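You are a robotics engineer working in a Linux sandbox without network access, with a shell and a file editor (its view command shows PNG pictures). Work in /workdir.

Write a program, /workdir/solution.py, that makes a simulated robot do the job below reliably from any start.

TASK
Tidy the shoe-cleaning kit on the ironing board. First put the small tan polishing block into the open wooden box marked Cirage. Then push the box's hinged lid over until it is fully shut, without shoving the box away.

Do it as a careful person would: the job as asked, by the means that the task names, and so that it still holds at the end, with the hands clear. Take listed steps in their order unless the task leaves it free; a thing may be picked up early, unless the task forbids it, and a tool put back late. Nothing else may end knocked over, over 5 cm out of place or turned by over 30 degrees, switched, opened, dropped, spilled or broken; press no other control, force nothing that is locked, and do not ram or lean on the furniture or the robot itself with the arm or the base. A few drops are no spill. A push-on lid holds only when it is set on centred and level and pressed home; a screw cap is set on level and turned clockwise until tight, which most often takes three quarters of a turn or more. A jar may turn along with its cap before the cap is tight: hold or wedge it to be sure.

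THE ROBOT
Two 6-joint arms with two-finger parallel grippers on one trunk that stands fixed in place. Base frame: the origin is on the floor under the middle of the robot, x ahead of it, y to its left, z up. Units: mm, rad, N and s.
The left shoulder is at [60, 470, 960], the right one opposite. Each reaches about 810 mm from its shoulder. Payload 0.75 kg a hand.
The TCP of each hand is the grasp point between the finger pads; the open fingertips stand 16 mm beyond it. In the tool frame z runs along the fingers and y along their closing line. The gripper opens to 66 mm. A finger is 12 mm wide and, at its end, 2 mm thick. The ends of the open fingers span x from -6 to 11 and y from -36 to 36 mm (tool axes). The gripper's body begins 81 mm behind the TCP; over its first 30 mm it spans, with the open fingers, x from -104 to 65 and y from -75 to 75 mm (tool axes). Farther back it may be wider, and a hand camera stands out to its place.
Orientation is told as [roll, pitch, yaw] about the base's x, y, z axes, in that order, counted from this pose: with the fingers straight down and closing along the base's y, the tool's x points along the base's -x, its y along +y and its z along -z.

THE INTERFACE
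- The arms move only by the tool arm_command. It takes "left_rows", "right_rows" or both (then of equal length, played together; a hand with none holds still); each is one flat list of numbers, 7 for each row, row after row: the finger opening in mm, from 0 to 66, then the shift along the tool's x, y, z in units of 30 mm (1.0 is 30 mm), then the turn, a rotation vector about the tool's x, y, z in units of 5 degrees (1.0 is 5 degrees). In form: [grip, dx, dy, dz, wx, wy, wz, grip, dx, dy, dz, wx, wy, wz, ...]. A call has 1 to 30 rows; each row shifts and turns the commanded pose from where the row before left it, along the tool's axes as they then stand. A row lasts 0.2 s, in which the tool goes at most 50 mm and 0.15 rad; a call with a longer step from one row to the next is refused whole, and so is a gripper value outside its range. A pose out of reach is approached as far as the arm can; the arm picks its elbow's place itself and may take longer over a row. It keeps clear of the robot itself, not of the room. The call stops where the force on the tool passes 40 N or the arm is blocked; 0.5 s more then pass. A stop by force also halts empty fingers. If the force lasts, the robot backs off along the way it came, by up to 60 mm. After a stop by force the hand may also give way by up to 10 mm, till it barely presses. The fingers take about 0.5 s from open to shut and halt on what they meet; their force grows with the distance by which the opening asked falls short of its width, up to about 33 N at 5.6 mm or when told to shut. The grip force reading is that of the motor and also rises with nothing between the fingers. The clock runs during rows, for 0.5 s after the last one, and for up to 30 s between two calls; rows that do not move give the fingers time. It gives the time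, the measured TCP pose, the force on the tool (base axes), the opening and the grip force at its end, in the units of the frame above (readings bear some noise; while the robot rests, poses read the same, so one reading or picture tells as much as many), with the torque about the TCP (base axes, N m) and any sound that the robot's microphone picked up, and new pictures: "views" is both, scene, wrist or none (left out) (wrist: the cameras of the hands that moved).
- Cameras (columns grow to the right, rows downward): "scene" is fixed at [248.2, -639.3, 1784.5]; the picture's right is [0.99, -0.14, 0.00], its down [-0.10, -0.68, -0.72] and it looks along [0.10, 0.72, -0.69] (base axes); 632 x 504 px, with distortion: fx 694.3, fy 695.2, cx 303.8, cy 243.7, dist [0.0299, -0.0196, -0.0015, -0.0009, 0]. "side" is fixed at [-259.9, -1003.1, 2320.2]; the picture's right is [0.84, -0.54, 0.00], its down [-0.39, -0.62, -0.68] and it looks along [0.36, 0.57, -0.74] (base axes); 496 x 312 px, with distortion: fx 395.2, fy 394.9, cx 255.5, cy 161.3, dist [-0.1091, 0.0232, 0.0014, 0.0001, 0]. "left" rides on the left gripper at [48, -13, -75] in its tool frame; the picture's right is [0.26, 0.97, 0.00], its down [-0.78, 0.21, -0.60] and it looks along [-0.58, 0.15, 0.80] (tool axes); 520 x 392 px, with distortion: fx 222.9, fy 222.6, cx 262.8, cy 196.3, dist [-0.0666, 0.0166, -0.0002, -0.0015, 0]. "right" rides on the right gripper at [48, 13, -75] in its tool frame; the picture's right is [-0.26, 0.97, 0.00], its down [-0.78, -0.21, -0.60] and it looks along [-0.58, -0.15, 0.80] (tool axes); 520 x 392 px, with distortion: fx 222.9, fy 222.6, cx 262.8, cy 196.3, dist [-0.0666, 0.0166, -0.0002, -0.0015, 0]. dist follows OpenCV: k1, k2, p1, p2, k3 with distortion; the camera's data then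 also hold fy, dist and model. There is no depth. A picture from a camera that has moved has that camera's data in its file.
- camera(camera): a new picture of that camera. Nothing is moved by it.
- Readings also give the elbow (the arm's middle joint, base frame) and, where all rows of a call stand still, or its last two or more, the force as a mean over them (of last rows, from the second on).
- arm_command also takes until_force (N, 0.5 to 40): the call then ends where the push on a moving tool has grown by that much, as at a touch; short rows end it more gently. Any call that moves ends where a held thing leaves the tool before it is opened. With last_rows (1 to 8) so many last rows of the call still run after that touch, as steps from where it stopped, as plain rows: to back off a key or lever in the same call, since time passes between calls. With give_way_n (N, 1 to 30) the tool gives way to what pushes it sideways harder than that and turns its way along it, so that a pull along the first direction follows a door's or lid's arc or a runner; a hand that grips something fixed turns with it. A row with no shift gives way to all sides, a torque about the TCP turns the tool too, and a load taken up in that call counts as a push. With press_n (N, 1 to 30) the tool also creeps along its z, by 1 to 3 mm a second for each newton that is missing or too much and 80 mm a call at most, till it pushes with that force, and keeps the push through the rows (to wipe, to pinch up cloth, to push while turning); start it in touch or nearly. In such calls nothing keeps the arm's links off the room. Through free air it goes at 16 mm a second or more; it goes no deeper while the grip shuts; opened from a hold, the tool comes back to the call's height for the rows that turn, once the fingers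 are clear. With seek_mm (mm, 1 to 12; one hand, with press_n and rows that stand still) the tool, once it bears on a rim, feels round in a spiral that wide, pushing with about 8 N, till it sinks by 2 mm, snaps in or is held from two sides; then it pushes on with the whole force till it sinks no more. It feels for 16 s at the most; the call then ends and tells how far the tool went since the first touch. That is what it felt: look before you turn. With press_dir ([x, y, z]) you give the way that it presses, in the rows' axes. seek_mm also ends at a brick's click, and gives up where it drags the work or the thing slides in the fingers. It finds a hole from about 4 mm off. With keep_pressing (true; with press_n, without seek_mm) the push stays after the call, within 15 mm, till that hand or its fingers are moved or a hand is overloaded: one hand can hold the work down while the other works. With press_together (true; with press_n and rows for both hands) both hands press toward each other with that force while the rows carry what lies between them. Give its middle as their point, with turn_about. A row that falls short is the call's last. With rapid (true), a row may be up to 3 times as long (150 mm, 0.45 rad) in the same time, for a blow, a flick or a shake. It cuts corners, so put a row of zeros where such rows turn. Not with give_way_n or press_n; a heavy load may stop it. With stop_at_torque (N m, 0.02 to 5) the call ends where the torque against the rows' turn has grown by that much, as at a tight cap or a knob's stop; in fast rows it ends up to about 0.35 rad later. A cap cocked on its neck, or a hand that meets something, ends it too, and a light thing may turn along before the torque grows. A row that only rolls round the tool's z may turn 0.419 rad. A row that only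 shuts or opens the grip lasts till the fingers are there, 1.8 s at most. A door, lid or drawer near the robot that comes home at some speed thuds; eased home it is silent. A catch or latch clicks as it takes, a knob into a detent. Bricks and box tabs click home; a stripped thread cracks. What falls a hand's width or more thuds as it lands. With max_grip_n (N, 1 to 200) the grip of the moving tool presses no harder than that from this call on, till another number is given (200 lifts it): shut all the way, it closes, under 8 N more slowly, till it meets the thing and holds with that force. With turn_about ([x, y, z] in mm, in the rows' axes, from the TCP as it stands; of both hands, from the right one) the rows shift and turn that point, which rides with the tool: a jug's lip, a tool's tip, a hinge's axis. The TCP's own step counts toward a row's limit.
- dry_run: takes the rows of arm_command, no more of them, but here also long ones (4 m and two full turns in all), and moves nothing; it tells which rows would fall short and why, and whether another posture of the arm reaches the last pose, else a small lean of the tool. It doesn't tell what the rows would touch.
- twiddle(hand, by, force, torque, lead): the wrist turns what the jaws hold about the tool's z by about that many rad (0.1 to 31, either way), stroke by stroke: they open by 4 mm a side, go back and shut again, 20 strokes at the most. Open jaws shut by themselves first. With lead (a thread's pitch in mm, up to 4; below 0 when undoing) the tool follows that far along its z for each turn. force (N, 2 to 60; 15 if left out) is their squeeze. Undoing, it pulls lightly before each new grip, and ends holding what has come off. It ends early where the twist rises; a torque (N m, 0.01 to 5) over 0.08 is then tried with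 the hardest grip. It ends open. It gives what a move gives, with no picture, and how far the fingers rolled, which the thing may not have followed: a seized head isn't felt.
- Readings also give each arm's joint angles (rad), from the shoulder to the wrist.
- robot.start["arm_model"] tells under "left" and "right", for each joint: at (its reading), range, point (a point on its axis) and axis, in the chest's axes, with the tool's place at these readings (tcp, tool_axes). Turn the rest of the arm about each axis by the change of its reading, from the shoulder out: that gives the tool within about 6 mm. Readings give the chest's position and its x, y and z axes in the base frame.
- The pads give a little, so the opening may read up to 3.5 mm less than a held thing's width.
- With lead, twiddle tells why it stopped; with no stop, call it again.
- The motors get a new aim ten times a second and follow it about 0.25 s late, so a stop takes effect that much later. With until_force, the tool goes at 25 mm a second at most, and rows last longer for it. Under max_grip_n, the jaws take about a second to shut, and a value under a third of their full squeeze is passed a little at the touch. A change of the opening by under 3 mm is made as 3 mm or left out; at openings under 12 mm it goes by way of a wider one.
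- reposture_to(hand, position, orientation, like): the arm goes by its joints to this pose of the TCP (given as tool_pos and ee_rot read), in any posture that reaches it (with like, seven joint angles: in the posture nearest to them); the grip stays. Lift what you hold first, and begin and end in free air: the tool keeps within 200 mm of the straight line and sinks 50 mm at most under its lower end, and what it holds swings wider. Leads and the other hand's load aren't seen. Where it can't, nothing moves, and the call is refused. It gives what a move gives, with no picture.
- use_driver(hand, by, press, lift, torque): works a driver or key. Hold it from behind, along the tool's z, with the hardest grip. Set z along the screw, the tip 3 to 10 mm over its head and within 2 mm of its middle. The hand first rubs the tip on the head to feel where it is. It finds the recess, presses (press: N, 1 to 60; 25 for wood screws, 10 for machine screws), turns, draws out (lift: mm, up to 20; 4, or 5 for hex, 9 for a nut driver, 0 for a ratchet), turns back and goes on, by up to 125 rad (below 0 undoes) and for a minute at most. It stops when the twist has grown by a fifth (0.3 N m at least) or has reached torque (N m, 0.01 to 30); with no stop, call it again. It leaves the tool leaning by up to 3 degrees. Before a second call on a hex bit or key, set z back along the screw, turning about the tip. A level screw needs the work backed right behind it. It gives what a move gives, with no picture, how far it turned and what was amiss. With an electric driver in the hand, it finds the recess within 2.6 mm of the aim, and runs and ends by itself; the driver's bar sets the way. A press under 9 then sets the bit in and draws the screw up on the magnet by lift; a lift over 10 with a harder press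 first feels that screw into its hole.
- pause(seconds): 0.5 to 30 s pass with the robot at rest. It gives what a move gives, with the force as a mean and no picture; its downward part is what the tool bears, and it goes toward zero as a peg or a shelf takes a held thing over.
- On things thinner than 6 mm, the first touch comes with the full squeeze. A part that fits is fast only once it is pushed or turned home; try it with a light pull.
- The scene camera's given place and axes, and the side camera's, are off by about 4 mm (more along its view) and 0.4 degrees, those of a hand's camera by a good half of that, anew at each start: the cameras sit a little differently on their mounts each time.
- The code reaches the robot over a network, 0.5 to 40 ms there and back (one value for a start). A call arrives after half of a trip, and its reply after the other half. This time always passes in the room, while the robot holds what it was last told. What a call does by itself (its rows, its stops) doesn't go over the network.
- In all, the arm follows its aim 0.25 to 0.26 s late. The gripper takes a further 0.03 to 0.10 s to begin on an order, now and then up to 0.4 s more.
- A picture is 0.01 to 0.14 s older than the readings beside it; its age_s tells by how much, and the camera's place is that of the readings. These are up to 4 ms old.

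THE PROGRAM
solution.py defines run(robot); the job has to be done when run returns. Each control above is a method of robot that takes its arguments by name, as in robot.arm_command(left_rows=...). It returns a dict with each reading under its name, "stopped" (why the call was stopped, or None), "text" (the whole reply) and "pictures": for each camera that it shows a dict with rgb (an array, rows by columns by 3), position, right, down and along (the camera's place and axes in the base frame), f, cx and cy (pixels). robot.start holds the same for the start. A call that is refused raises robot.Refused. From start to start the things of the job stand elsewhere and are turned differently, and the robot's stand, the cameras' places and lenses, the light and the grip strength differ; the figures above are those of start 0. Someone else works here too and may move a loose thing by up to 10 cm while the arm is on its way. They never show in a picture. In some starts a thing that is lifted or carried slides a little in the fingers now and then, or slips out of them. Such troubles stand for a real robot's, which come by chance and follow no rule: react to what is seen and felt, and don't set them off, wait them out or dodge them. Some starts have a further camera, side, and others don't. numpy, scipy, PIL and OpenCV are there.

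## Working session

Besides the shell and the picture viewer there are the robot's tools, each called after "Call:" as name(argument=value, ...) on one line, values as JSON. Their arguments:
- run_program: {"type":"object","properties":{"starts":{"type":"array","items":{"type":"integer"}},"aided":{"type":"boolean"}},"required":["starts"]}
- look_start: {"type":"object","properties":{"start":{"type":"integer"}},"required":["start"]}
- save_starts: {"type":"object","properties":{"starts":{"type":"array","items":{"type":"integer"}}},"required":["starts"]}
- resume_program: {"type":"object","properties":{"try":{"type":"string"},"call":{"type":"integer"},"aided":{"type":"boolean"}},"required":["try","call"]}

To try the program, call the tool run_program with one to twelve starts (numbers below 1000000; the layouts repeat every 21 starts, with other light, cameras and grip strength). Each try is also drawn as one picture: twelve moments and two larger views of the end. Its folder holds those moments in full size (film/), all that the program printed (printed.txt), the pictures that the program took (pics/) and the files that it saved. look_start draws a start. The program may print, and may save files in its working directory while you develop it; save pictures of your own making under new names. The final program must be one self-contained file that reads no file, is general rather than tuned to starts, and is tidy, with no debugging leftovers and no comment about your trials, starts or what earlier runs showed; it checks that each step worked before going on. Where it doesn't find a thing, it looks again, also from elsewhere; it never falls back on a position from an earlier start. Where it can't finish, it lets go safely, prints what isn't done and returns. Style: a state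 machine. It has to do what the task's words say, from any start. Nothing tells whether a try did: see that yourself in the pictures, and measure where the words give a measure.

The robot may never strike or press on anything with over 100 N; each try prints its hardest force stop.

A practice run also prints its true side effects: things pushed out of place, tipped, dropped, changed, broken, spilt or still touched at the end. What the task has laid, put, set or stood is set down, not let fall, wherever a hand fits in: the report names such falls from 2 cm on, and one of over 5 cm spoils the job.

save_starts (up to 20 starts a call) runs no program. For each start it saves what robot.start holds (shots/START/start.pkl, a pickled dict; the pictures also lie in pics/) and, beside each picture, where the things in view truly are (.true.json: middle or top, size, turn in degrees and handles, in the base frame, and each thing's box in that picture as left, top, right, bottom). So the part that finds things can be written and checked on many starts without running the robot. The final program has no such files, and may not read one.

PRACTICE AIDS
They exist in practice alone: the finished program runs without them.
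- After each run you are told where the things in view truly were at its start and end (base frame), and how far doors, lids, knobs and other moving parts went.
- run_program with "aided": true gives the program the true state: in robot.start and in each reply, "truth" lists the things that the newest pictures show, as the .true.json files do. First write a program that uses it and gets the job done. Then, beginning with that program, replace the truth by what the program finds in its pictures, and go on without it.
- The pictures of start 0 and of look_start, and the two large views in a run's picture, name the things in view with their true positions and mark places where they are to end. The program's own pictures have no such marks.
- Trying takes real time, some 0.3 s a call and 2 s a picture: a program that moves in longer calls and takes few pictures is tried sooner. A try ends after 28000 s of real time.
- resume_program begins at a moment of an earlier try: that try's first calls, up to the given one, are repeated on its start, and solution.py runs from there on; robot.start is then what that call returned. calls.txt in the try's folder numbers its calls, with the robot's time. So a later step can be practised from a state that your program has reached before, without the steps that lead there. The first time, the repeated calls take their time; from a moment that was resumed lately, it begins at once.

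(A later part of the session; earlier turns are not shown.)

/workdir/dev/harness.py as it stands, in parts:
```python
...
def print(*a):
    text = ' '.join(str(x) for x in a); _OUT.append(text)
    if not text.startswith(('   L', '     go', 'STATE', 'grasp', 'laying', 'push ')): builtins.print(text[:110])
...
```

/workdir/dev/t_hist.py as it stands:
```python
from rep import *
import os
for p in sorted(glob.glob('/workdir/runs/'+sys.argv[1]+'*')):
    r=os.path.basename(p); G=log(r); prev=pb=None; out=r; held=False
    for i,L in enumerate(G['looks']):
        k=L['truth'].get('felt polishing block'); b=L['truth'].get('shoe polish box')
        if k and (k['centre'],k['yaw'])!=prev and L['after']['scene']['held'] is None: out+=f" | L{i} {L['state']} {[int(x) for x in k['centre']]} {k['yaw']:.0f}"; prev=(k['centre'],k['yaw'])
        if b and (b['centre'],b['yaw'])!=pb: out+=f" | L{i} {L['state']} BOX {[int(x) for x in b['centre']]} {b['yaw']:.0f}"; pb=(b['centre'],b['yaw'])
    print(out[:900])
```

Call:
run_program(starts=[300,301,302,303,304,307,308,314,315,335], aided=true)

```text
start 300: the program ran to its end; ended at 176 s after 198 calls; force stops 0; side effects: none; picture: runs/015_start300/film.png
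truly, at the start (base frame, mm): felt polishing block middle [334.0, 128.0, 895.0], turned -38.0 degrees; shoe polish box middle [454.0, 242.0, 929.0], turned 148.0 degrees; shoe polish box lid middle [413.0, 177.0, 1039.0], turned to 100.3 degrees (shut 0.0, open 105.0); corks drawer middle [416.0, 416.0, 1316.0], slid to 0.0 (shut 0.0, open 133.0); string drawer middle [543.0, 289.0, 1316.0], slid to 0.0 (shut 0.0, open 133.0); nuts drawer middle [416.0, 416.0, 1466.0], slid to 0.0 (shut 0.0, open 133.0); soap drawer middle [543.0, 289.0, 1466.0], slid to 0.0 (shut 0.0, open 133.0)
truly, at the end (base frame, mm): shoe polish box middle [454.0, 242.0, 929.0], turned 148.0 degrees; shoe polish box lid middle [454.0, 242.0, 983.0], turned to -0.0 degrees (shut 0.0, open 105.0); string drawer middle [543.0, 289.0, 1316.0], slid to 0.0 (shut 0.0, open 133.0); corks drawer middle [416.0, 416.0, 1316.0], slid to 0.0 (shut 0.0, open 133.0); pegs drawer middle [670.0, 161.0, 1316.0], slid to 0.0 (shut 0.0, open 133.0); creased napkin middle [634.0, 5.0, 880.0], its own corners [[460.0, 11.0, 880.0], [612.0, -157.0, 883.0], [786.0, -4.0, 880.0], [636.0, 162.0, 881.0]], 100% lying open; soap drawer middle [543.0, 289.0, 1466.0], slid to 0.0 (shut 0.0, open 133.0); nuts drawer middle [416.0, 416.0, 1466.0], slid to 0.0 (shut 0.0, open 133.0)
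truly, parts that move: shoe polish box lid turns from 0 (shut) to 105 (open) degrees: 100.3 at the start, -0 to 100.6 on the way, -0 at the end; corks drawer slides from 0 (shut) to 133 (open) mm: 0 at the start, 0 to 0 on the way, 0 at the end; string drawer slides from 0 (shut) to 133 (open) mm: 0 at the start, 0 to 0 on the way, 0 at the end; nuts drawer slides from 0 (shut) to 133 (open) mm: 0 at the start, 0 to 0 on the way, 0 at the end; soap drawer slides from 0 (shut) to 133 (open) mm: 0 at the start, 0 to 0 on the way, 0 at the end; pegs drawer slides from 0 (shut) to 133 (open) mm: 0 at the start, 0 to 0 on the way, 0 at the end; lids drawer slides from 0 (shut) to 133 (open) mm: 0 at the start, 0 to 0 on the way, 0 at the end; moulds drawer slides from 0 (shut) to 133 (open) mm: 0 at the start, 0 to 0 on the way, 0 at the end
reach_block: the block is not where it was
   !! call 188 heard thud
The block is in the box and the lid is shut.
cpu 80 s, sim 176 s, looks 50

start 301: the program ran to its end; ended at 135 s after 138 calls; force stops 0; side effects: none; picture: runs/015_start301/film.png
truly, at the start (base frame, mm): felt polishing block middle [293.0, -268.0, 895.0], turned -21.0 degrees; shoe polish box middle [494.0, -143.0, 929.0], turned -175.0 degrees; shoe polish box lid middle [501.0, -219.0, 1039.0], turned to 100.3 degrees (shut 0.0, open 105.0); pegs drawer middle [538.0, -360.0, 1316.0], slid to 0.0 (shut 0.0, open 133.0); string drawer middle [538.0, -180.0, 1316.0], slid to 0.0 (shut 0.0, open 133.0); moulds drawer middle [538.0, -360.0, 1466.0], slid to 0.0 (shut 0.0, open 133.0); lids drawer middle [538.0, -540.0, 1316.0], slid to 0.0 (shut 0.0, open 133.0); soap drawer middle [538.0, -180.0, 1466.0], slid to 0.0 (shut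 0.0, open 133.0); creased napkin middle [402.0, -445.0, 880.0], its own corners [[283.0, -318.0, 880.0], [272.0, -544.0, 883.0], [502.0, -559.0, 880.0], [515.0, -335.0, 881.0]], 100% lying open; back kitchen light switch middle [650.0, 310.0, 1193.0], turned to 22.0 degrees (shut -22.0, open 22.0); corks drawer middle [538.0, 0.0, 1316.0], slid to 0.0 (shut 0.0, open 133.0); bay drawer middle [538.0, -540.0, 1466.0], slid to 0.0 (shut 0.0, open 133.0)
truly, at the end (base frame, mm): shoe polish box middle [494.0, -143.0, 929.0], turned -175.0 degrees; shoe polish box lid middle [494.0, -142.0, 983.0], turned to -0.0 degrees (shut 0.0, open 105.0); creased napkin middle [402.0, -445.0, 880.0], its own corners [[283.0, -318.0, 880.0], [272.0, -544.0, 883.0], [502.0, -559.0, 880.0], [515.0, -335.0, 881.0]], 100% lying open; ironing board middle [397.0, -549.0, 439.0], turned -90.0 degrees; pegs drawer middle [538.0, -360.0, 1316.0], slid to 0.0 (shut 0.0, open 133.0); string drawer middle [538.0, -180.0, 1316.0], slid to 0.0 (shut 0.0, open 133.0); lids drawer middle [538.0, -540.0, 1316.0], slid to 0.0 (shut 0.0, open 133.0); back kitchen light switch middle [650.0, 310.0, 1193.0], turned to 22.0 degrees (shut -22.0, open 22.0); napkin middle [398.0, -710.0, 881.0], its own corners [[289.0, -617.0, 880.0], [290.0, -622.0, 881.0], [296.0, -620.0, 882.0], [300.0, -617.0, 883.0]], 26% lying open
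truly, parts that move: shoe polish box lid turns from 0 (shut) to 105 (open) degrees: 100.3 at the start, -0 to 100.5 on the way, -0 at the end; pegs drawer slides from 0 (shut) to 133 (open) mm: 0 at the start, 0 to 0 on the way, 0 at the end; string drawer slides from 0 (shut) to 133 (open) mm: 0 at the start, 0 to 0 on the way, 0 at the end; moulds drawer slides from 0 (shut) to 133 (open) mm: 0 at the start, 0 to 0 on the way, 0 at the end; lids drawer slides from 0 (shut) to 133 (open) mm: 0 at the start, 0 to 0 on the way, 0 at the end; soap drawer slides from 0 (shut) to 133 (open) mm: 0 at the start, 0 to 0 on the way, 0 at the end; back kitchen light switch turns from -22 (shut) to 22 (open) degrees: 22 at the start, 22 to 22 on the way, 22 at the end; corks drawer slides from 0 (shut) to 133 (open) mm: 0 at the start, 0 to 0 on the way, 0 at the end
   !! call 120 heard thud
The block is in the box and the lid is shut.
cpu 65 s, sim 134 s, looks 35

start 302: the program ran to its end; ended at 121 s after 115 calls; force stops 0; side effects: none; picture: runs/015_start302/film.png
truly, at the start (base frame, mm): felt polishing block middle [315.0, -96.0, 895.0], turned -104.0 degrees; shoe polish box middle [494.0, -110.0, 929.0], turned 25.0 degrees; shoe polish box lid middle [462.0, -41.0, 1039.0], turned to 100.3 degrees (shut 0.0, open 105.0); pegs drawer middle [588.0, -310.0, 1316.0], slid to 0.0 (shut 0.0, open 133.0); string drawer middle [588.0, -130.0, 1316.0], slid to 0.0 (shut 0.0, open 133.0); creased napkin middle [452.0, -395.0, 880.0], its own corners [[333.0, -268.0, 880.0], [322.0, -494.0, 883.0], [553.0, -508.0, 880.0], [565.0, -285.0, 881.0]], 100% lying open; moulds drawer middle [588.0, -310.0, 1466.0], slid to 0.0 (shut 0.0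, open 133.0); soap drawer middle [588.0, -130.0, 1466.0], slid to 0.0 (shut 0.0, open 133.0); lids drawer middle [588.0, -490.0, 1316.0], slid to 0.0 (shut 0.0, open 133.0); corks drawer middle [588.0, 50.0, 1316.0], slid to 0.0 (shut 0.0, open 133.0)
truly, at the end (base frame, mm): shoe polish box middle [494.0, -110.0, 929.0], turned 25.0 degrees; shoe polish box lid middle [494.0, -111.0, 983.0], turned to -0.0 degrees (shut 0.0, open 105.0); string drawer middle [588.0, -130.0, 1316.0], slid to 0.0 (shut 0.0, open 133.0); creased napkin middle [452.0, -395.0, 880.0], its own corners [[333.0, -268.0, 880.0], [322.0, -494.0, 883.0], [553.0, -508.0, 880.0], [565.0, -285.0, 881.0]], 100% lying open; pegs drawer middle [588.0, -310.0, 1316.0], slid to 0.0 (shut 0.0, open 133.0); corks drawer middle [588.0, 50.0, 1316.0], slid to 0.0 (shut 0.0, open 133.0); soap drawer middle [588.0, -130.0, 1466.0], slid to 0.0 (shut 0.0, open 133.0)
truly, parts that move: shoe polish box lid turns from 0 (shut) to 105 (open) degrees: 100.3 at the start, -0 to 100.5 on the way, -0 at the end; pegs drawer slides from 0 (shut) to 133 (open) mm: 0 at the start, 0 to 0 on the way, 0 at the end; string drawer slides from 0 (shut) to 133 (open) mm: 0 at the start, 0 to 0 on the way, 0 at the end; moulds drawer slides from 0 (shut) to 133 (open) mm: 0 at the start, 0 to 0 on the way, 0 at the end; soap drawer slides from 0 (shut) to 133 (open) mm: 0 at the start, 0 to 0 on the way, 0 at the end; lids drawer slides from 0 (shut) to 133 (open) mm: 0 at the start, 0 to 0 on the way, 0 at the end; corks drawer slides from 0 (shut) to 133 (open) mm: 0 at the start, 0 to 0 on the way, 0 at the end; back kitchen light switch turns from -22 (shut) to 22 (open) degrees: 22 at the start, 22 to 22 on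 the way, 22 at the end
   !! call 105 heard thud
The block is in the box and the lid is shut.
cpu 65 s, sim 121 s, looks 29

start 303: the program ran to its end; ended at 140 s after 162 calls; force stops 0; side effects: none; picture: runs/015_start303/film.png
truly, at the start (base frame, mm): felt polishing block middle [315.0, 159.0, 895.0], turned -150.0 degrees; shoe polish box middle [426.0, 240.0, 929.0], turned 136.0 degrees; shoe polish box lid middle [373.0, 185.0, 1039.0], turned to 100.3 degrees (shut 0.0, open 105.0); corks drawer middle [416.0, 416.0, 1316.0], slid to 0.0 (shut 0.0, open 133.0); string drawer middle [543.0, 289.0, 1316.0], slid to 0.0 (shut 0.0, open 133.0); nuts drawer middle [416.0, 416.0, 1466.0], slid to 0.0 (shut 0.0, open 133.0); soap drawer middle [543.0, 289.0, 1466.0], slid to 0.0 (shut 0.0, open 133.0)
truly, at the end (base frame, mm): shoe polish box middle [426.0, 240.0, 929.0], turned 136.0 degrees; shoe polish box lid middle [427.0, 240.0, 983.0], turned to -0.0 degrees (shut 0.0, open 105.0); corks drawer middle [416.0, 416.0, 1316.0], slid to 0.0 (shut 0.0, open 133.0); string drawer middle [543.0, 289.0, 1316.0], slid to 0.0 (shut 0.0, open 133.0); pegs drawer middle [670.0, 161.0, 1316.0], slid to 0.0 (shut 0.0, open 133.0); nuts drawer middle [416.0, 416.0, 1466.0], slid to 0.0 (shut 0.0, open 133.0); soap drawer middle [543.0, 289.0, 1466.0], slid to 0.0 (shut 0.0, open 133.0); creased napkin middle [634.0, 5.0, 880.0], its own corners [[460.0, 11.0, 880.0], [612.0, -157.0, 883.0], [786.0, -4.0, 880.0], [636.0, 162.0, 881.0]], 100% lying open
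truly, parts that move: shoe polish box lid turns from 0 (shut) to 105 (open) degrees: 100.3 at the start, -0 to 100.4 on the way, -0 at the end; corks drawer slides from 0 (shut) to 133 (open) mm: 0 at the start, 0 to 0 on the way, 0 at the end; string drawer slides from 0 (shut) to 133 (open) mm: 0 at the start, 0 to 0 on the way, 0 at the end; nuts drawer slides from 0 (shut) to 133 (open) mm: 0 at the start, 0 to 0 on the way, 0 at the end; soap drawer slides from 0 (shut) to 133 (open) mm: 0 at the start, 0 to 0 on the way, 0 at the end; back kitchen light switch turns from -22 (shut) to 22 (open) degrees: 22 at the start, 22 to 22 on the way, 22 at the end; pegs drawer slides from 0 (shut) to 133 (open) mm: 0 at the start, 0 to 0 on the way, 0 at the end; lids drawer slides from 0 (shut) to 133 (open) mm: 0 at the start, 0 to 0 on the way, 0 at the end
   !! call 152 heard thud
The block is in the box and the lid is shut.
cpu 62 s, sim 140 s, looks 41

start 304: the program ran to its end; ended at 147 s after 118 calls; force stops 0; side effects: none; picture: runs/015_start304/film.png
truly, at the start (base frame, mm): felt polishing block middle [437.0, -8.0, 895.0], turned 136.0 degrees; shoe polish box middle [537.0, 187.0, 929.0], turned -69.0 degrees; shoe polish box lid middle [609.0, 214.0, 1039.0], turned to 100.3 degrees (shut 0.0, open 105.0); corks drawer middle [416.0, 345.0, 1316.0], slid to 0.0 (shut 0.0, open 133.0); string drawer middle [543.0, 218.0, 1316.0], slid to 0.0 (shut 0.0, open 133.0); nuts drawer middle [416.0, 345.0, 1466.0], slid to 0.0 (shut 0.0, open 133.0); soap drawer middle [543.0, 218.0, 1466.0], slid to 0.0 (shut 0.0, open 133.0); pegs drawer middle [670.0, 91.0, 1316.0], slid to 0.0 (shut 0.0, open 133.0)
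truly, at the end (base frame, mm): shoe polish box middle [537.0, 187.0, 929.0], turned -69.0 degrees; shoe polish box lid middle [537.0, 186.0, 983.0], turned to -0.0 degrees (shut 0.0, open 105.0); corks drawer middle [416.0, 345.0, 1316.0], slid to 0.0 (shut 0.0, open 133.0); string drawer middle [543.0, 218.0, 1316.0], slid to 0.0 (shut 0.0, open 133.0)
truly, parts that move: shoe polish box lid turns from 0 (shut) to 105 (open) degrees: 100.3 at the start, -0 to 100.4 on the way, -0 at the end; corks drawer slides from 0 (shut) to 133 (open) mm: 0 at the start, 0 to 0 on the way, 0 at the end; string drawer slides from 0 (shut) to 133 (open) mm: 0 at the start, 0 to 0 on the way, 0 at the end; nuts drawer slides from 0 (shut) to 133 (open) mm: 0 at the start, 0 to 0 on the way, 0 at the end; soap drawer slides from 0 (shut) to 133 (open) mm: 0 at the start, 0 to 0 on the way, 0 at the end; pegs drawer slides from 0 (shut) to 133 (open) mm: 0 at the start, 0 to 0 on the way, 0 at the end; lids drawer slides from 0 (shut) to 133 (open) mm: 0 at the start, 0 to 0 on the way, 0 at the end; moulds drawer slides from 0 (shut) to 133 (open) mm: 0 at the start, 0 to 0 on the way, 0 at the end
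   !! call 104 heard thud
The block is in the box and the lid is shut.
cpu 83 s, sim 147 s, looks 29

start 307: the program ran to its end; ended at 129 s after 110 calls; force stops 0; side effects: none; picture: runs/015_start307/film.png
truly, at the start (base frame, mm): felt polishing block middle [436.0, -114.0, 895.0], turned 138.0 degrees; shoe polish box middle [479.0, 14.0, 929.0], turned 6.0 degrees; shoe polish box lid middle [471.0, 90.0, 1039.0], turned to 100.3 degrees (shut 0.0, open 105.0); napkin middle [448.0, -560.0, 881.0], its own corners [[340.0, -466.0, 880.0], [340.0, -471.0, 881.0], [346.0, -470.0, 882.0], [350.0, -467.0, 883.0]], 26% lying open; lids drawer middle [588.0, -390.0, 1316.0], slid to 0.0 (shut 0.0, open 133.0); radish drawer middle [588.0, -570.0, 1316.0], slid to 0.0 (shut 0.0, open 133.0); creased napkin middle [452.0, -295.0, 880.0], its own corners [[333.0, -168.0, 880.0], [322.0, -394.0, 883.0], [553.0, -408.0, 880.0], [565.0, -185.0, 881.0]], 100% lying open; ironing board middle [447.0, -399.0, 439.0], turned -90.0 degrees; back kitchen light switch middle [700.0, 460.0, 1193.0], turned to 22.0 degrees (shut -22.0, open 22.0); pegs drawer middle [588.0, -210.0, 1316.0], slid to 0.0 (shut 0.0, open 133.0); bay drawer middle [588.0, -390.0, 1466.0], slid to 0.0 (shut 0.0, open 133.0); leek drawer middle [588.0, -750.0, 1316.0], slid to 0.0 (shut 0.0, open 133.0); thyme drawer middle [588.0, -570.0, 1466.0], slid to 0.0 (shut 0.0, open 133.0); spice jar middle [594.0, -570.0, 1466.0], turned -90.0 degrees
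truly, at the end (base frame, mm): shoe polish box middle [479.0, 14.0, 929.0], turned 6.0 degrees; shoe polish box lid middle [479.0, 13.0, 983.0], turned to -0.0 degrees (shut 0.0, open 105.0); creased napkin middle [452.0, -295.0, 880.0], its own corners [[333.0, -168.0, 880.0], [322.0, -394.0, 883.0], [553.0, -408.0, 880.0], [565.0, -185.0, 881.0]], 100% lying open; string drawer middle [588.0, -30.0, 1316.0], slid to 0.0 (shut 0.0, open 133.0); back kitchen light switch middle [700.0, 460.0, 1193.0], turned to 22.0 degrees (shut -22.0, open 22.0); corks drawer middle [588.0, 150.0, 1316.0], slid to 0.0 (shut 0.0, open 133.0); pegs drawer middle [588.0, -210.0, 1316.0], slid to 0.0 (shut 0.0, open 133.0)
truly, parts that move: shoe polish box lid turns from 0 (shut) to 105 (open) degrees: 100.3 at the start, -0 to 100.5 on the way, -0 at the end; lids drawer slides from 0 (shut) to 133 (open) mm: 0 at the start, 0 to 0 on the way, 0 at the end; radish drawer slides from 0 (shut) to 133 (open) mm: 0 at the start, 0 to 0 on the way, 0 at the end; back kitchen light switch turns from -22 (shut) to 22 (open) degrees: 22 at the start, 22 to 22 on the way, 22 at the end; pegs drawer slides from 0 (shut) to 133 (open) mm: 0 at the start, 0 to 0 on the way, 0 at the end; bay drawer slides from 0 (shut) to 133 (open) mm: 0 at the start, 0 to 0 on the way, 0 at the end; leek drawer slides from 0 (shut) to 133 (open) mm: 0 at the start, 0 to 0 on the way, 0 at the end; thyme drawer slides from 0 (shut) to 133 (open) mm: 0 at the start, 0 to 0 on the way, 0 at the end
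   !! call 100 heard thud
The block is in the box and the lid is shut.
cpu 72 s, sim 128 s, looks 28

start 308: the program ran to its end; ended at 163 s after 123 calls; force stops 0; side effects: none; picture: runs/015_start308/film.png
truly, at the start (base frame, mm): felt polishing block middle [347.0, -27.0, 895.0], turned 34.0 degrees; shoe polish box middle [492.0, -12.0, 929.0], turned -88.0 degrees; shoe polish box lid middle [568.0, -9.0, 1039.0], turned to 100.3 degrees (shut 0.0, open 105.0); napkin middle [448.0, -560.0, 881.0], its own corners [[340.0, -466.0, 880.0], [340.0, -471.0, 881.0], [346.0, -470.0, 882.0], [350.0, -467.0, 883.0]], 26% lying open; lids drawer middle [588.0, -390.0, 1316.0], slid to 0.0 (shut 0.0, open 133.0); radish drawer middle [588.0, -570.0, 1316.0], slid to 0.0 (shut 0.0, open 133.0); creased napkin middle [452.0, -295.0, 880.0], its own corners [[333.0, -168.0, 880.0], [322.0, -394.0, 883.0], [553.0, -408.0, 880.0], [565.0, -185.0, 881.0]], 100% lying open; ironing board middle [447.0, -399.0, 439.0], turned -90.0 degrees; back kitchen light switch middle [700.0, 460.0, 1193.0], turned to 22.0 degrees (shut -22.0, open 22.0); pegs drawer middle [588.0, -210.0, 1316.0], slid to 0.0 (shut 0.0, open 133.0); leek drawer middle [588.0, -750.0, 1316.0], slid to 0.0 (shut 0.0, open 133.0); bay drawer middle [588.0, -390.0, 1466.0], slid to 0.0 (shut 0.0, open 133.0)
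truly, at the end (base frame, mm): shoe polish box middle [492.0, -12.0, 929.0], turned -88.0 degrees; shoe polish box lid middle [491.0, -12.0, 983.0], turned to -0.0 degrees (shut 0.0, open 105.0); creased napkin middle [452.0, -295.0, 880.0], its own corners [[333.0, -168.0, 880.0], [322.0, -394.0, 883.0], [553.0, -408.0, 880.0], [565.0, -185.0, 881.0]], 100% lying open; ironing board middle [447.0, -399.0, 439.0], turned -90.0 degrees; pegs drawer middle [588.0, -210.0, 1316.0], slid to 0.0 (shut 0.0, open 133.0); lids drawer middle [588.0, -390.0, 1316.0], slid to 0.0 (shut 0.0, open 133.0); napkin middle [448.0, -560.0, 881.0], its own corners [[340.0, -466.0, 880.0], [340.0, -471.0, 881.0], [346.0, -470.0, 882.0], [350.0, -467.0, 883.0]], 26% lying open; string drawer middle [588.0, -30.0, 1316.0], slid to 0.0 (shut 0.0, open 133.0); back kitchen light switch middle [700.0, 460.0, 1193.0], turned to 22.0 degrees (shut -22.0, open 22.0); radish drawer middle [588.0, -570.0, 1316.0], slid to 0.0 (shut 0.0, open 133.0); moulds drawer middle [588.0, -210.0, 1466.0], slid to 0.0 (shut 0.0, open 133.0)
truly, parts that move: shoe polish box lid turns from 0 (shut) to 105 (open) degrees: 100.3 at the start, -0 to 100.5 on the way, -0 at the end; lids drawer slides from 0 (shut) to 133 (open) mm: 0 at the start, 0 to 0 on the way, 0 at the end; radish drawer slides from 0 (shut) to 133 (open) mm: 0 at the start, 0 to 0 on the way, 0 at the end; back kitchen light switch turns from -22 (shut) to 22 (open) degrees: 22 at the start, 22 to 22 on the way, 22 at the end; pegs drawer slides from 0 (shut) to 133 (open) mm: 0 at the start, 0 to 0 on the way, 0 at the end; leek drawer slides from 0 (shut) to 133 (open) mm: 0 at the start, 0 to 0 on the way, 0 at the end; bay drawer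 slides from 0 (shut) to 133 (open) mm: 0 at the start, 0 to 0 on the way, 0 at the end; string drawer slides from 0 (shut) to 133 (open) mm: 0 at the start, 0 to 0 on the way, 0 at the end
   !! call 109 heard thud
The block is in the box and the lid is shut.
cpu 95 s, sim 162 s, looks 31

start 314: the program ran to its end; ended at 209 s after 136 calls; force stops 0; side effects: none; picture: runs/015_start314/film.png
truly, at the start (base frame, mm): felt polishing block middle [307.0, 27.0, 895.0], turned 108.0 degrees; shoe polish box middle [475.0, -17.0, 929.0], turned 117.0 degrees; shoe polish box lid middle [407.0, -52.0, 1039.0], turned to 100.3 degrees (shut 0.0, open 105.0); napkin middle [448.0, -560.0, 881.0], its own corners [[340.0, -466.0, 880.0], [340.0, -471.0, 881.0], [346.0, -470.0, 882.0], [350.0, -467.0, 883.0]], 26% lying open; lids drawer middle [588.0, -390.0, 1316.0], slid to 0.0 (shut 0.0, open 133.0); creased napkin middle [452.0, -295.0, 880.0], its own corners [[333.0, -168.0, 880.0], [322.0, -394.0, 883.0], [553.0, -408.0, 880.0], [565.0, -185.0, 881.0]], 100% lying open; ironing board middle [447.0, -399.0, 439.0], turned -90.0 degrees; pegs drawer middle [588.0, -210.0, 1316.0], slid to 0.0 (shut 0.0, open 133.0); bay drawer middle [588.0, -390.0, 1466.0], slid to 0.0 (shut 0.0, open 133.0)
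truly, at the end (base frame, mm): shoe polish box middle [475.0, -17.0, 929.0], turned 117.0 degrees; shoe polish box lid middle [476.0, -17.0, 983.0], turned to -0.0 degrees (shut 0.0, open 105.0); napkin middle [448.0, -560.0, 881.0], its own corners [[340.0, -466.0, 880.0], [340.0, -471.0, 881.0], [346.0, -470.0, 882.0], [350.0, -467.0, 883.0]], 26% lying open; lids drawer middle [588.0, -390.0, 1316.0], slid to 0.0 (shut 0.0, open 133.0); string drawer middle [588.0, -30.0, 1316.0], slid to 0.0 (shut 0.0, open 133.0); corks drawer middle [588.0, 150.0, 1316.0], slid to 0.0 (shut 0.0, open 133.0); radish drawer middle [588.0, -570.0, 1316.0], slid to 0.0 (shut 0.0, open 133.0); creased napkin middle [452.0, -295.0, 880.0], its own corners [[333.0, -168.0, 880.0], [322.0, -394.0, 883.0], [553.0, -408.0, 880.0], [565.0, -185.0, 881.0]], 100% lying open; ironing board middle [447.0, -399.0, 439.0], turned -90.0 degrees; pegs drawer middle [588.0, -210.0, 1316.0], slid to 0.0 (shut 0.0, open 133.0); bay drawer middle [588.0, -390.0, 1466.0], slid to 0.0 (shut 0.0, open 133.0); soap drawer middle [588.0, -30.0, 1466.0], slid to 0.0 (shut 0.0, open 133.0); nuts drawer middle [588.0, 150.0, 1466.0], slid to 0.0 (shut 0.0, open 133.0)
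truly, parts that move: shoe polish box lid turns from 0 (shut) to 105 (open) degrees: 100.3 at the start, -0 to 100.5 on the way, -0 at the end; lids drawer slides from 0 (shut) to 133 (open) mm: 0 at the start, 0 to 0 on the way, 0 at the end; pegs drawer slides from 0 (shut) to 133 (open) mm: 0 at the start, 0 to 0 on the way, 0 at the end; bay drawer slides from 0 (shut) to 133 (open) mm: 0 at the start, 0 to 0 on the way, 0 at the end; corks drawer slides from 0 (shut) to 133 (open) mm: 0 at the start, 0 to 0 on the way, 0 at the end; string drawer slides from 0 (shut) to 133 (open) mm: 0 at the start, 0 to 0 on the way, 0 at the end; radish drawer slides from 0 (shut) to 133 (open) mm: 0 at the start, 0 to 0 on the way, 0 at the end; leek drawer slides from 0 (shut) to 133 (open) mm: 0 at the start, 0 to 0 on the way, 0 at the end
   !! call 126 heard thud
The block is in the box and the lid is shut.
cpu 133 s, sim 208 s, looks 34

start 315: the program ran to its end; ended at 153 s after 130 calls; force stops 0; side effects: none; picture: runs/015_start315/film.png
truly, at the start (base frame, mm): felt polishing block middle [331.0, -55.0, 895.0], turned -67.0 degrees; shoe polish box middle [501.0, -27.0, 929.0], turned 41.0 degrees; shoe polish box lid middle [451.0, 31.0, 1039.0], turned to 100.3 degrees (shut 0.0, open 105.0); pegs drawer middle [588.0, -210.0, 1316.0], slid to 0.0 (shut 0.0, open 133.0); string drawer middle [588.0, -30.0, 1316.0], slid to 0.0 (shut 0.0, open 133.0); creased napkin middle [452.0, -295.0, 880.0], its own corners [[333.0, -168.0, 880.0], [322.0, -394.0, 883.0], [552.0, -409.0, 880.0], [565.0, -185.0, 881.0]], 100% lying open; moulds drawer middle [588.0, -210.0, 1466.0], slid to 0.0 (shut 0.0, open 133.0); lids drawer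 middle [588.0, -390.0, 1316.0], slid to 0.0 (shut 0.0, open 133.0); soap drawer middle [588.0, -30.0, 1466.0], slid to 0.0 (shut 0.0, open 133.0)
truly, at the end (base frame, mm): shoe polish box middle [501.0, -27.0, 929.0], turned 41.0 degrees; shoe polish box lid middle [501.0, -28.0, 983.0], turned to -0.0 degrees (shut 0.0, open 105.0); string drawer middle [588.0, -30.0, 1316.0], slid to 0.0 (shut 0.0, open 133.0); creased napkin middle [452.0, -295.0, 880.0], its own corners [[333.0, -168.0, 880.0], [322.0, -394.0, 883.0], [552.0, -409.0, 880.0], [565.0, -185.0, 881.0]], 100% lying open; pegs drawer middle [588.0, -210.0, 1316.0], slid to 0.0 (shut 0.0, open 133.0); corks drawer middle [588.0, 150.0, 1316.0], slid to 0.0 (shut 0.0, open 133.0); soap drawer middle [588.0, -30.0, 1466.0], slid to 0.0 (shut 0.0, open 133.0)
truly, parts that move: shoe polish box lid turns from 0 (shut) to 105 (open) degrees: 100.3 at the start, -0 to 100.4 on the way, -0 at the end; pegs drawer slides from 0 (shut) to 133 (open) mm: 0 at the start, 0 to 0 on the way, 0 at the end; string drawer slides from 0 (shut) to 133 (open) mm: 0 at the start, 0 to 0 on the way, 0 at the end; moulds drawer slides from 0 (shut) to 133 (open) mm: 0 at the start, 0 to 0 on the way, 0 at the end; lids drawer slides from 0 (shut) to 133 (open) mm: 0 at the start, 0 to 0 on the way, 0 at the end; soap drawer slides from 0 (shut) to 133 (open) mm: 0 at the start, 0 to 0 on the way, 0 at the end; corks drawer slides from 0 (shut) to 133 (open) mm: 0 at the start, 0 to 0 on the way, 0 at the end; back kitchen light switch turns from -22 (shut) to 22 (open) degrees: 22 at the start, 22 to 22 on the way, 22 at the end
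   !! call 120 heard thud
The block is in the box and the lid is shut.
cpu 80 s, sim 153 s, looks 32

start 335: the program ran to its end; ended at 188 s after 130 calls; force stops 0; side effects: none; picture: runs/015_start335/film.png
truly, at the start (base frame, mm): felt polishing block middle [307.0, 27.0, 895.0], turned 108.0 degrees; shoe polish box middle [475.0, -17.0, 929.0], turned 117.0 degrees; shoe polish box lid middle [407.0, -52.0, 1039.0], turned to 100.3 degrees (shut 0.0, open 105.0); napkin middle [448.0, -560.0, 881.0], its own corners [[340.0, -466.0, 880.0], [340.0, -471.0, 881.0], [346.0, -470.0, 882.0], [350.0, -467.0, 883.0]], 26% lying open; lids drawer middle [588.0, -390.0, 1316.0], slid to 0.0 (shut 0.0, open 133.0); radish drawer middle [588.0, -570.0, 1316.0], slid to 0.0 (shut 0.0, open 133.0); creased napkin middle [452.0, -295.0, 880.0], its own corners [[333.0, -168.0, 880.0], [322.0, -394.0, 883.0], [553.0, -408.0, 880.0], [565.0, -185.0, 881.0]], 100% lying open; ironing board middle [447.0, -399.0, 439.0], turned -90.0 degrees; pegs drawer middle [588.0, -210.0, 1316.0], slid to 0.0 (shut 0.0, open 133.0); bay drawer middle [588.0, -390.0, 1466.0], slid to 0.0 (shut 0.0, open 133.0); spice jar middle [594.0, -390.0, 1466.0], turned -90.0 degrees
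truly, at the end (base frame, mm): shoe polish box middle [475.0, -17.0, 929.0], turned 117.0 degrees; shoe polish box lid middle [476.0, -17.0, 983.0], turned to -0.0 degrees (shut 0.0, open 105.0); napkin middle [448.0, -560.0, 881.0], its own corners [[340.0, -466.0, 880.0], [340.0, -471.0, 881.0], [346.0, -470.0, 882.0], [350.0, -467.0, 883.0]], 26% lying open; string drawer middle [588.0, -30.0, 1316.0], slid to 0.0 (shut 0.0, open 133.0); corks drawer middle [588.0, 150.0, 1316.0], slid to 0.0 (shut 0.0, open 133.0); lids drawer middle [588.0, -390.0, 1316.0], slid to 0.0 (shut 0.0, open 133.0); radish drawer middle [588.0, -570.0, 1316.0], slid to 0.0 (shut 0.0, open 133.0); creased napkin middle [452.0, -295.0, 880.0], its own corners [[333.0, -168.0, 880.0], [322.0, -394.0, 883.0], [553.0, -408.0, 880.0], [565.0, -185.0, 881.0]], 100% lying open; ironing board middle [447.0, -399.0, 439.0], turned -90.0 degrees; pegs drawer middle [588.0, -210.0, 1316.0], slid to 0.0 (shut 0.0, open 133.0); bay drawer middle [588.0, -390.0, 1466.0], slid to 0.0 (shut 0.0, open 133.0); leek drawer middle [588.0, -750.0, 1316.0], slid to 0.0 (shut 0.0, open 133.0); spice jar middle [594.0, -390.0, 1466.0], turned -90.0 degrees; thyme drawer middle [588.0, -570.0, 1466.0], slid to 0.0 (shut 0.0, open 133.0); soap drawer middle [588.0, -30.0, 1466.0], slid to 0.0 (shut 0.0, open 133.0); nuts drawer middle [588.0, 150.0, 1466.0], slid to 0.0 (shut 0.0, open 133.0)
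truly, parts that move: shoe polish box lid turns from 0 (shut) to 105 (open) degrees: 100.3 at the start, -0 to 100.4 on the way, -0 at the end; lids drawer slides from 0 (shut) to 133 (open) mm: 0 at the start, 0 to 0 on the way, 0 at the end; radish drawer slides from 0 (shut) to 133 (open) mm: 0 at the start, 0 to 0 on the way, 0 at the end; pegs drawer slides from 0 (shut) to 133 (open) mm: 0 at the start, 0 to 0 on the way, 0 at the end; bay drawer slides from 0 (shut) to 133 (open) mm: 0 at the start, 0 to 0 on the way, 0 at the end; corks drawer slides from 0 (shut) to 133 (open) mm: 0 at the start, 0 to 0 on the way, 0 at the end; string drawer slides from 0 (shut) to 133 (open) mm: 0 at the start, 0 to 0 on the way, 0 at the end; leek drawer slides from 0 (shut) to 133 (open) mm: 0 at the start, 0 to 0 on the way, 0 at the end
   !! call 120 heard thud
The block is in the box and the lid is shut.
cpu 112 s, sim 187 s, looks 33
```

```bash
cd /workdir/dev; export OMP_NUM_THREADS=1; python t_hist.py 015; cat t_sum.py; python t_sum.py 015 | cut -c1-220
```

```text
015_start300 | L0 find_things [334, 128, 895] -38 | L0 find_things BOX [454, 242, 929] 148 | L5 reach_block [372, 121, 895] -41 | L6 reach_block [430, 108, 895] -41 | L11 take_stock [387, 89, 895] -42 | L33 release_block [464, 234, 901] 72
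015_start301 | L0 find_things [293, -268, 895] -21 | L0 find_things BOX [494, -143, 929] -175 | L16 release_block [499, -141, 901] 97
015_start302 | L0 find_things [315, -96, 895] -104 | L0 find_things BOX [494, -110, 929] 25 | L16 release_block [492, -115, 901] -73
015_start303 | L0 find_things [315, 159, 895] -150 | L0 find_things BOX [426, 240, 929] 136 | L22 release_block [426, 241, 901] 49
015_start304 | L0 find_things [437, -8, 895] 136 | L0 find_things BOX [537, 187, 929] -69 | L14 release_block [535, 183, 901] 25
015_start307 | L0 find_things [436, -114, 895] 138 | L0 find_things BOX [479, 14, 929] 6 | L16 release_block [516, 21, 901] 89
015_start308 | L0 find_things [347, -27, 895] 34 | L0 find_things BOX [492, -12, 929] -88 | L14 release_block [493, 25, 901] 15
015_start314 | L0 find_things [307, 27, 895] 108 | L0 find_things BOX [475, -17, 929] 117 | L20 release_block [502, -57, 901] 43
015_start315 | L0 find_things [331, -55, 895] -67 | L0 find_things BOX [501, -27, 929] 41 | L19 release_block [531, 1, 901] 115
015_start335 | L0 find_things [307, 27, 895] 108 | L0 find_things BOX [475, -17, 929] 117 | L19 release_block [499, -57, 901] 47
from rep import *
import os,re
for p in sorted(glob.glob('/workdir/runs/'+sys.argv[1]+'_*')):
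    G=log(os.path.basename(p)); Ls=G['looks']; txt=open(p+'/dev.txt').read()
    B=[L['truth']['shoe polish box'] for L in Ls if 'shoe polish box' in L['truth']]
    out=os.path.basename(p)[9:]+' side%d'%('side' in G['start']['pictures'])
    if B:
        b=B[-1]; k=Ls[-1]['truth']['felt polishing block']
        out+=' blk in box %s tilt %s'%(apply(inverse(standing([*b['centre'][:2],rad(b['yaw'])])),[k['centre']])[0].round().astype(int).tolist(),k['tilt'])
        out+=' box moves '+str([(i,round(float(np.linalg.norm(np.subtract(B[i]['centre'],B[i-1]['centre'])))),B[i]['yaw']-B[i-1]['yaw']) for i in range(1,len(B)) if B[i]['centre']!=B[i-1]['centre'] or B[i]['yaw']!=B[i-1]['yaw']])
    print(out,'inside',re.findall(r'go inside (\S+)',txt),'arms',''.join(s[0] for s in re.findall(r'grasp (\w+)',txt)),'pushes',txt.count('STATE push_lid'))
300 side1 blk in box [-13, 1, 22] tilt 0 box moves [] inside ['0.99'] arms llllll pushes 1
301 side1 blk in box [-5, -2, 22] tilt 0 box moves [] inside ['0.83'] arms rrr pushes 1
302 side1 blk in box [-4, -4, 22] tilt 0 box moves [] inside ['0.93'] arms rrr pushes 1
303 side1 blk in box [1, -1, 22] tilt 0 box moves [] inside ['0.99'] arms lll pushes 1
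304 side1 blk in box [3, -3, 22] tilt 0 box moves [] inside ['0.79'] arms lll pushes 1
307 side1 blk in box [38, 3, 22] tilt 0 box moves [] inside ['0.99'] arms rrr pushes 1
308 side1 blk in box [-37, 2, 22] tilt 0 box moves [] inside ['1.00'] arms rrr pushes 1
314 side1 blk in box [-48, -6, 22] tilt 0 box moves [] inside ['0.96'] arms lll pushes 1
315 side1 blk in box [41, 1, 22] tilt 0 box moves [] inside ['0.99'] arms rrr pushes 1
335 side1 blk in box [-47, -3, 22] tilt 0 box moves [] inside ['0.89'] arms lll pushes 1
```

```bash
cd /workdir/dev; export OMP_NUM_THREADS=1; cat > t_low.py <<'EOF'
import glob,re,sys,os
for pre in sys.argv[1:]:
  for p in sorted(glob.glob('/workdir/runs/'+pre+'*')):
    if not os.path.exists(p+'/dev.txt'): continue
    st=None; out=[]
    for l in open(p+'/dev.txt'):
        if l.startswith('STATE'): st=l.split()[1]
        m=re.search(r'box\[(\d+):(\d+).*eK \[([^]]*)\]',l)
        if m and st in('carry_block','lower_block'):
            e=[float(x) for x in m.group(3).split()]
            out.append(('c' if st[0]=='c' else 'L')+'%s(%.0f)'%(m.group(2),sum(x*x for x in e)**.5))
    n=int(p.split('start')[1])
    print(n,n%21,' '.join(out[-7:]))
EOF
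python t_low.py 011 013 014 015
```

```text
200 11 c19(2) c53(2) c52(2) L67(1) L48(2) L15(2) L0(0)
201 12 c45(2) c59(1) c56(1) L64(2) L77(2) L16(3) L0(4)
202 13 c40(2) c18(4) c48(2) L58(2) L63(2) L23(3) L0(4)
203 14 c44(2) c9(2) c57(3) L73(3) L55(3) L5(4)
204 15 c9(4) c27(3) c83(3) L39(3) L39(3) L27(3) L0(2)
205 16 c29(2) c24(3) c25(3) L33(3) L28(5) L19(5) L17(6)
206 17 c17(1) c59(2) c77(2) c75(2) L69(1) L26(4) L0(1)
207 18 
208 19 c52(1) c44(3) c53(3) c84(3) L16(3) L14(2) L0(3)
209 20 
210 0 c0(7) c22(2) c42(4) L23(3) L26(2) L21(3) L0(3)
211 1 c40(1) c54(3) c60(4) L65(4) L67(4) L38(4) L0(4)
216 6 c16(5) c4(3) c24(3) L27(4) L25(3) L15(2) L0(3)
220 10 c17(3) c60(3) c62(3) L67(5) L72(3) L20(6) L8(5)
230 20 c17(2) c15(3) c8(4) L31(3) L26(2) L23(2) L14(2)
237 6 c0(8) c28(3) c4(3) c33(3) L31(4) L19(2) L11(3)
241 10 c27(3) c57(4) c61(4) L69(6) L74(5) L19(9) L24(10)
251 20 c0(6) L16(5) L25(10) L33(11) L32(11) L32(12) L33(12)
300 6 c21(4) c3(2) c24(4) L27(5) L27(4) L24(4) L0(5)
301 7 c70(5) c52(2) c21(3) L39(3) L51(3) L16(4) L0(6)
302 8 c28(3) c28(2) c46(3) L34(2) L23(1) L11(2) L0(2)
303 9 c18(2) c5(1) c29(4) L30(3) L29(3) L12(2) L0(2)
304 10 c14(2) c56(2) c60(2) L64(3) L62(2) L12(2) L0(2)
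307 13 c19(2) c51(1) c12(2) c61(2) L61(1) L30(1) L0(1)
308 14 c49(1) c11(2) c79(1) L68(2) L57(1) L5(2)
314 20 c70(5) c36(1) c35(2) c56(1) L44(2) L28(1) L4(2)
315 0 c30(2) c42(3) L28(3) L25(1) L22(2) L19(2) L7(5)
335 20 c40(3) c65(1) c53(2) c58(2) L51(1) L30(1) L0(1)
```

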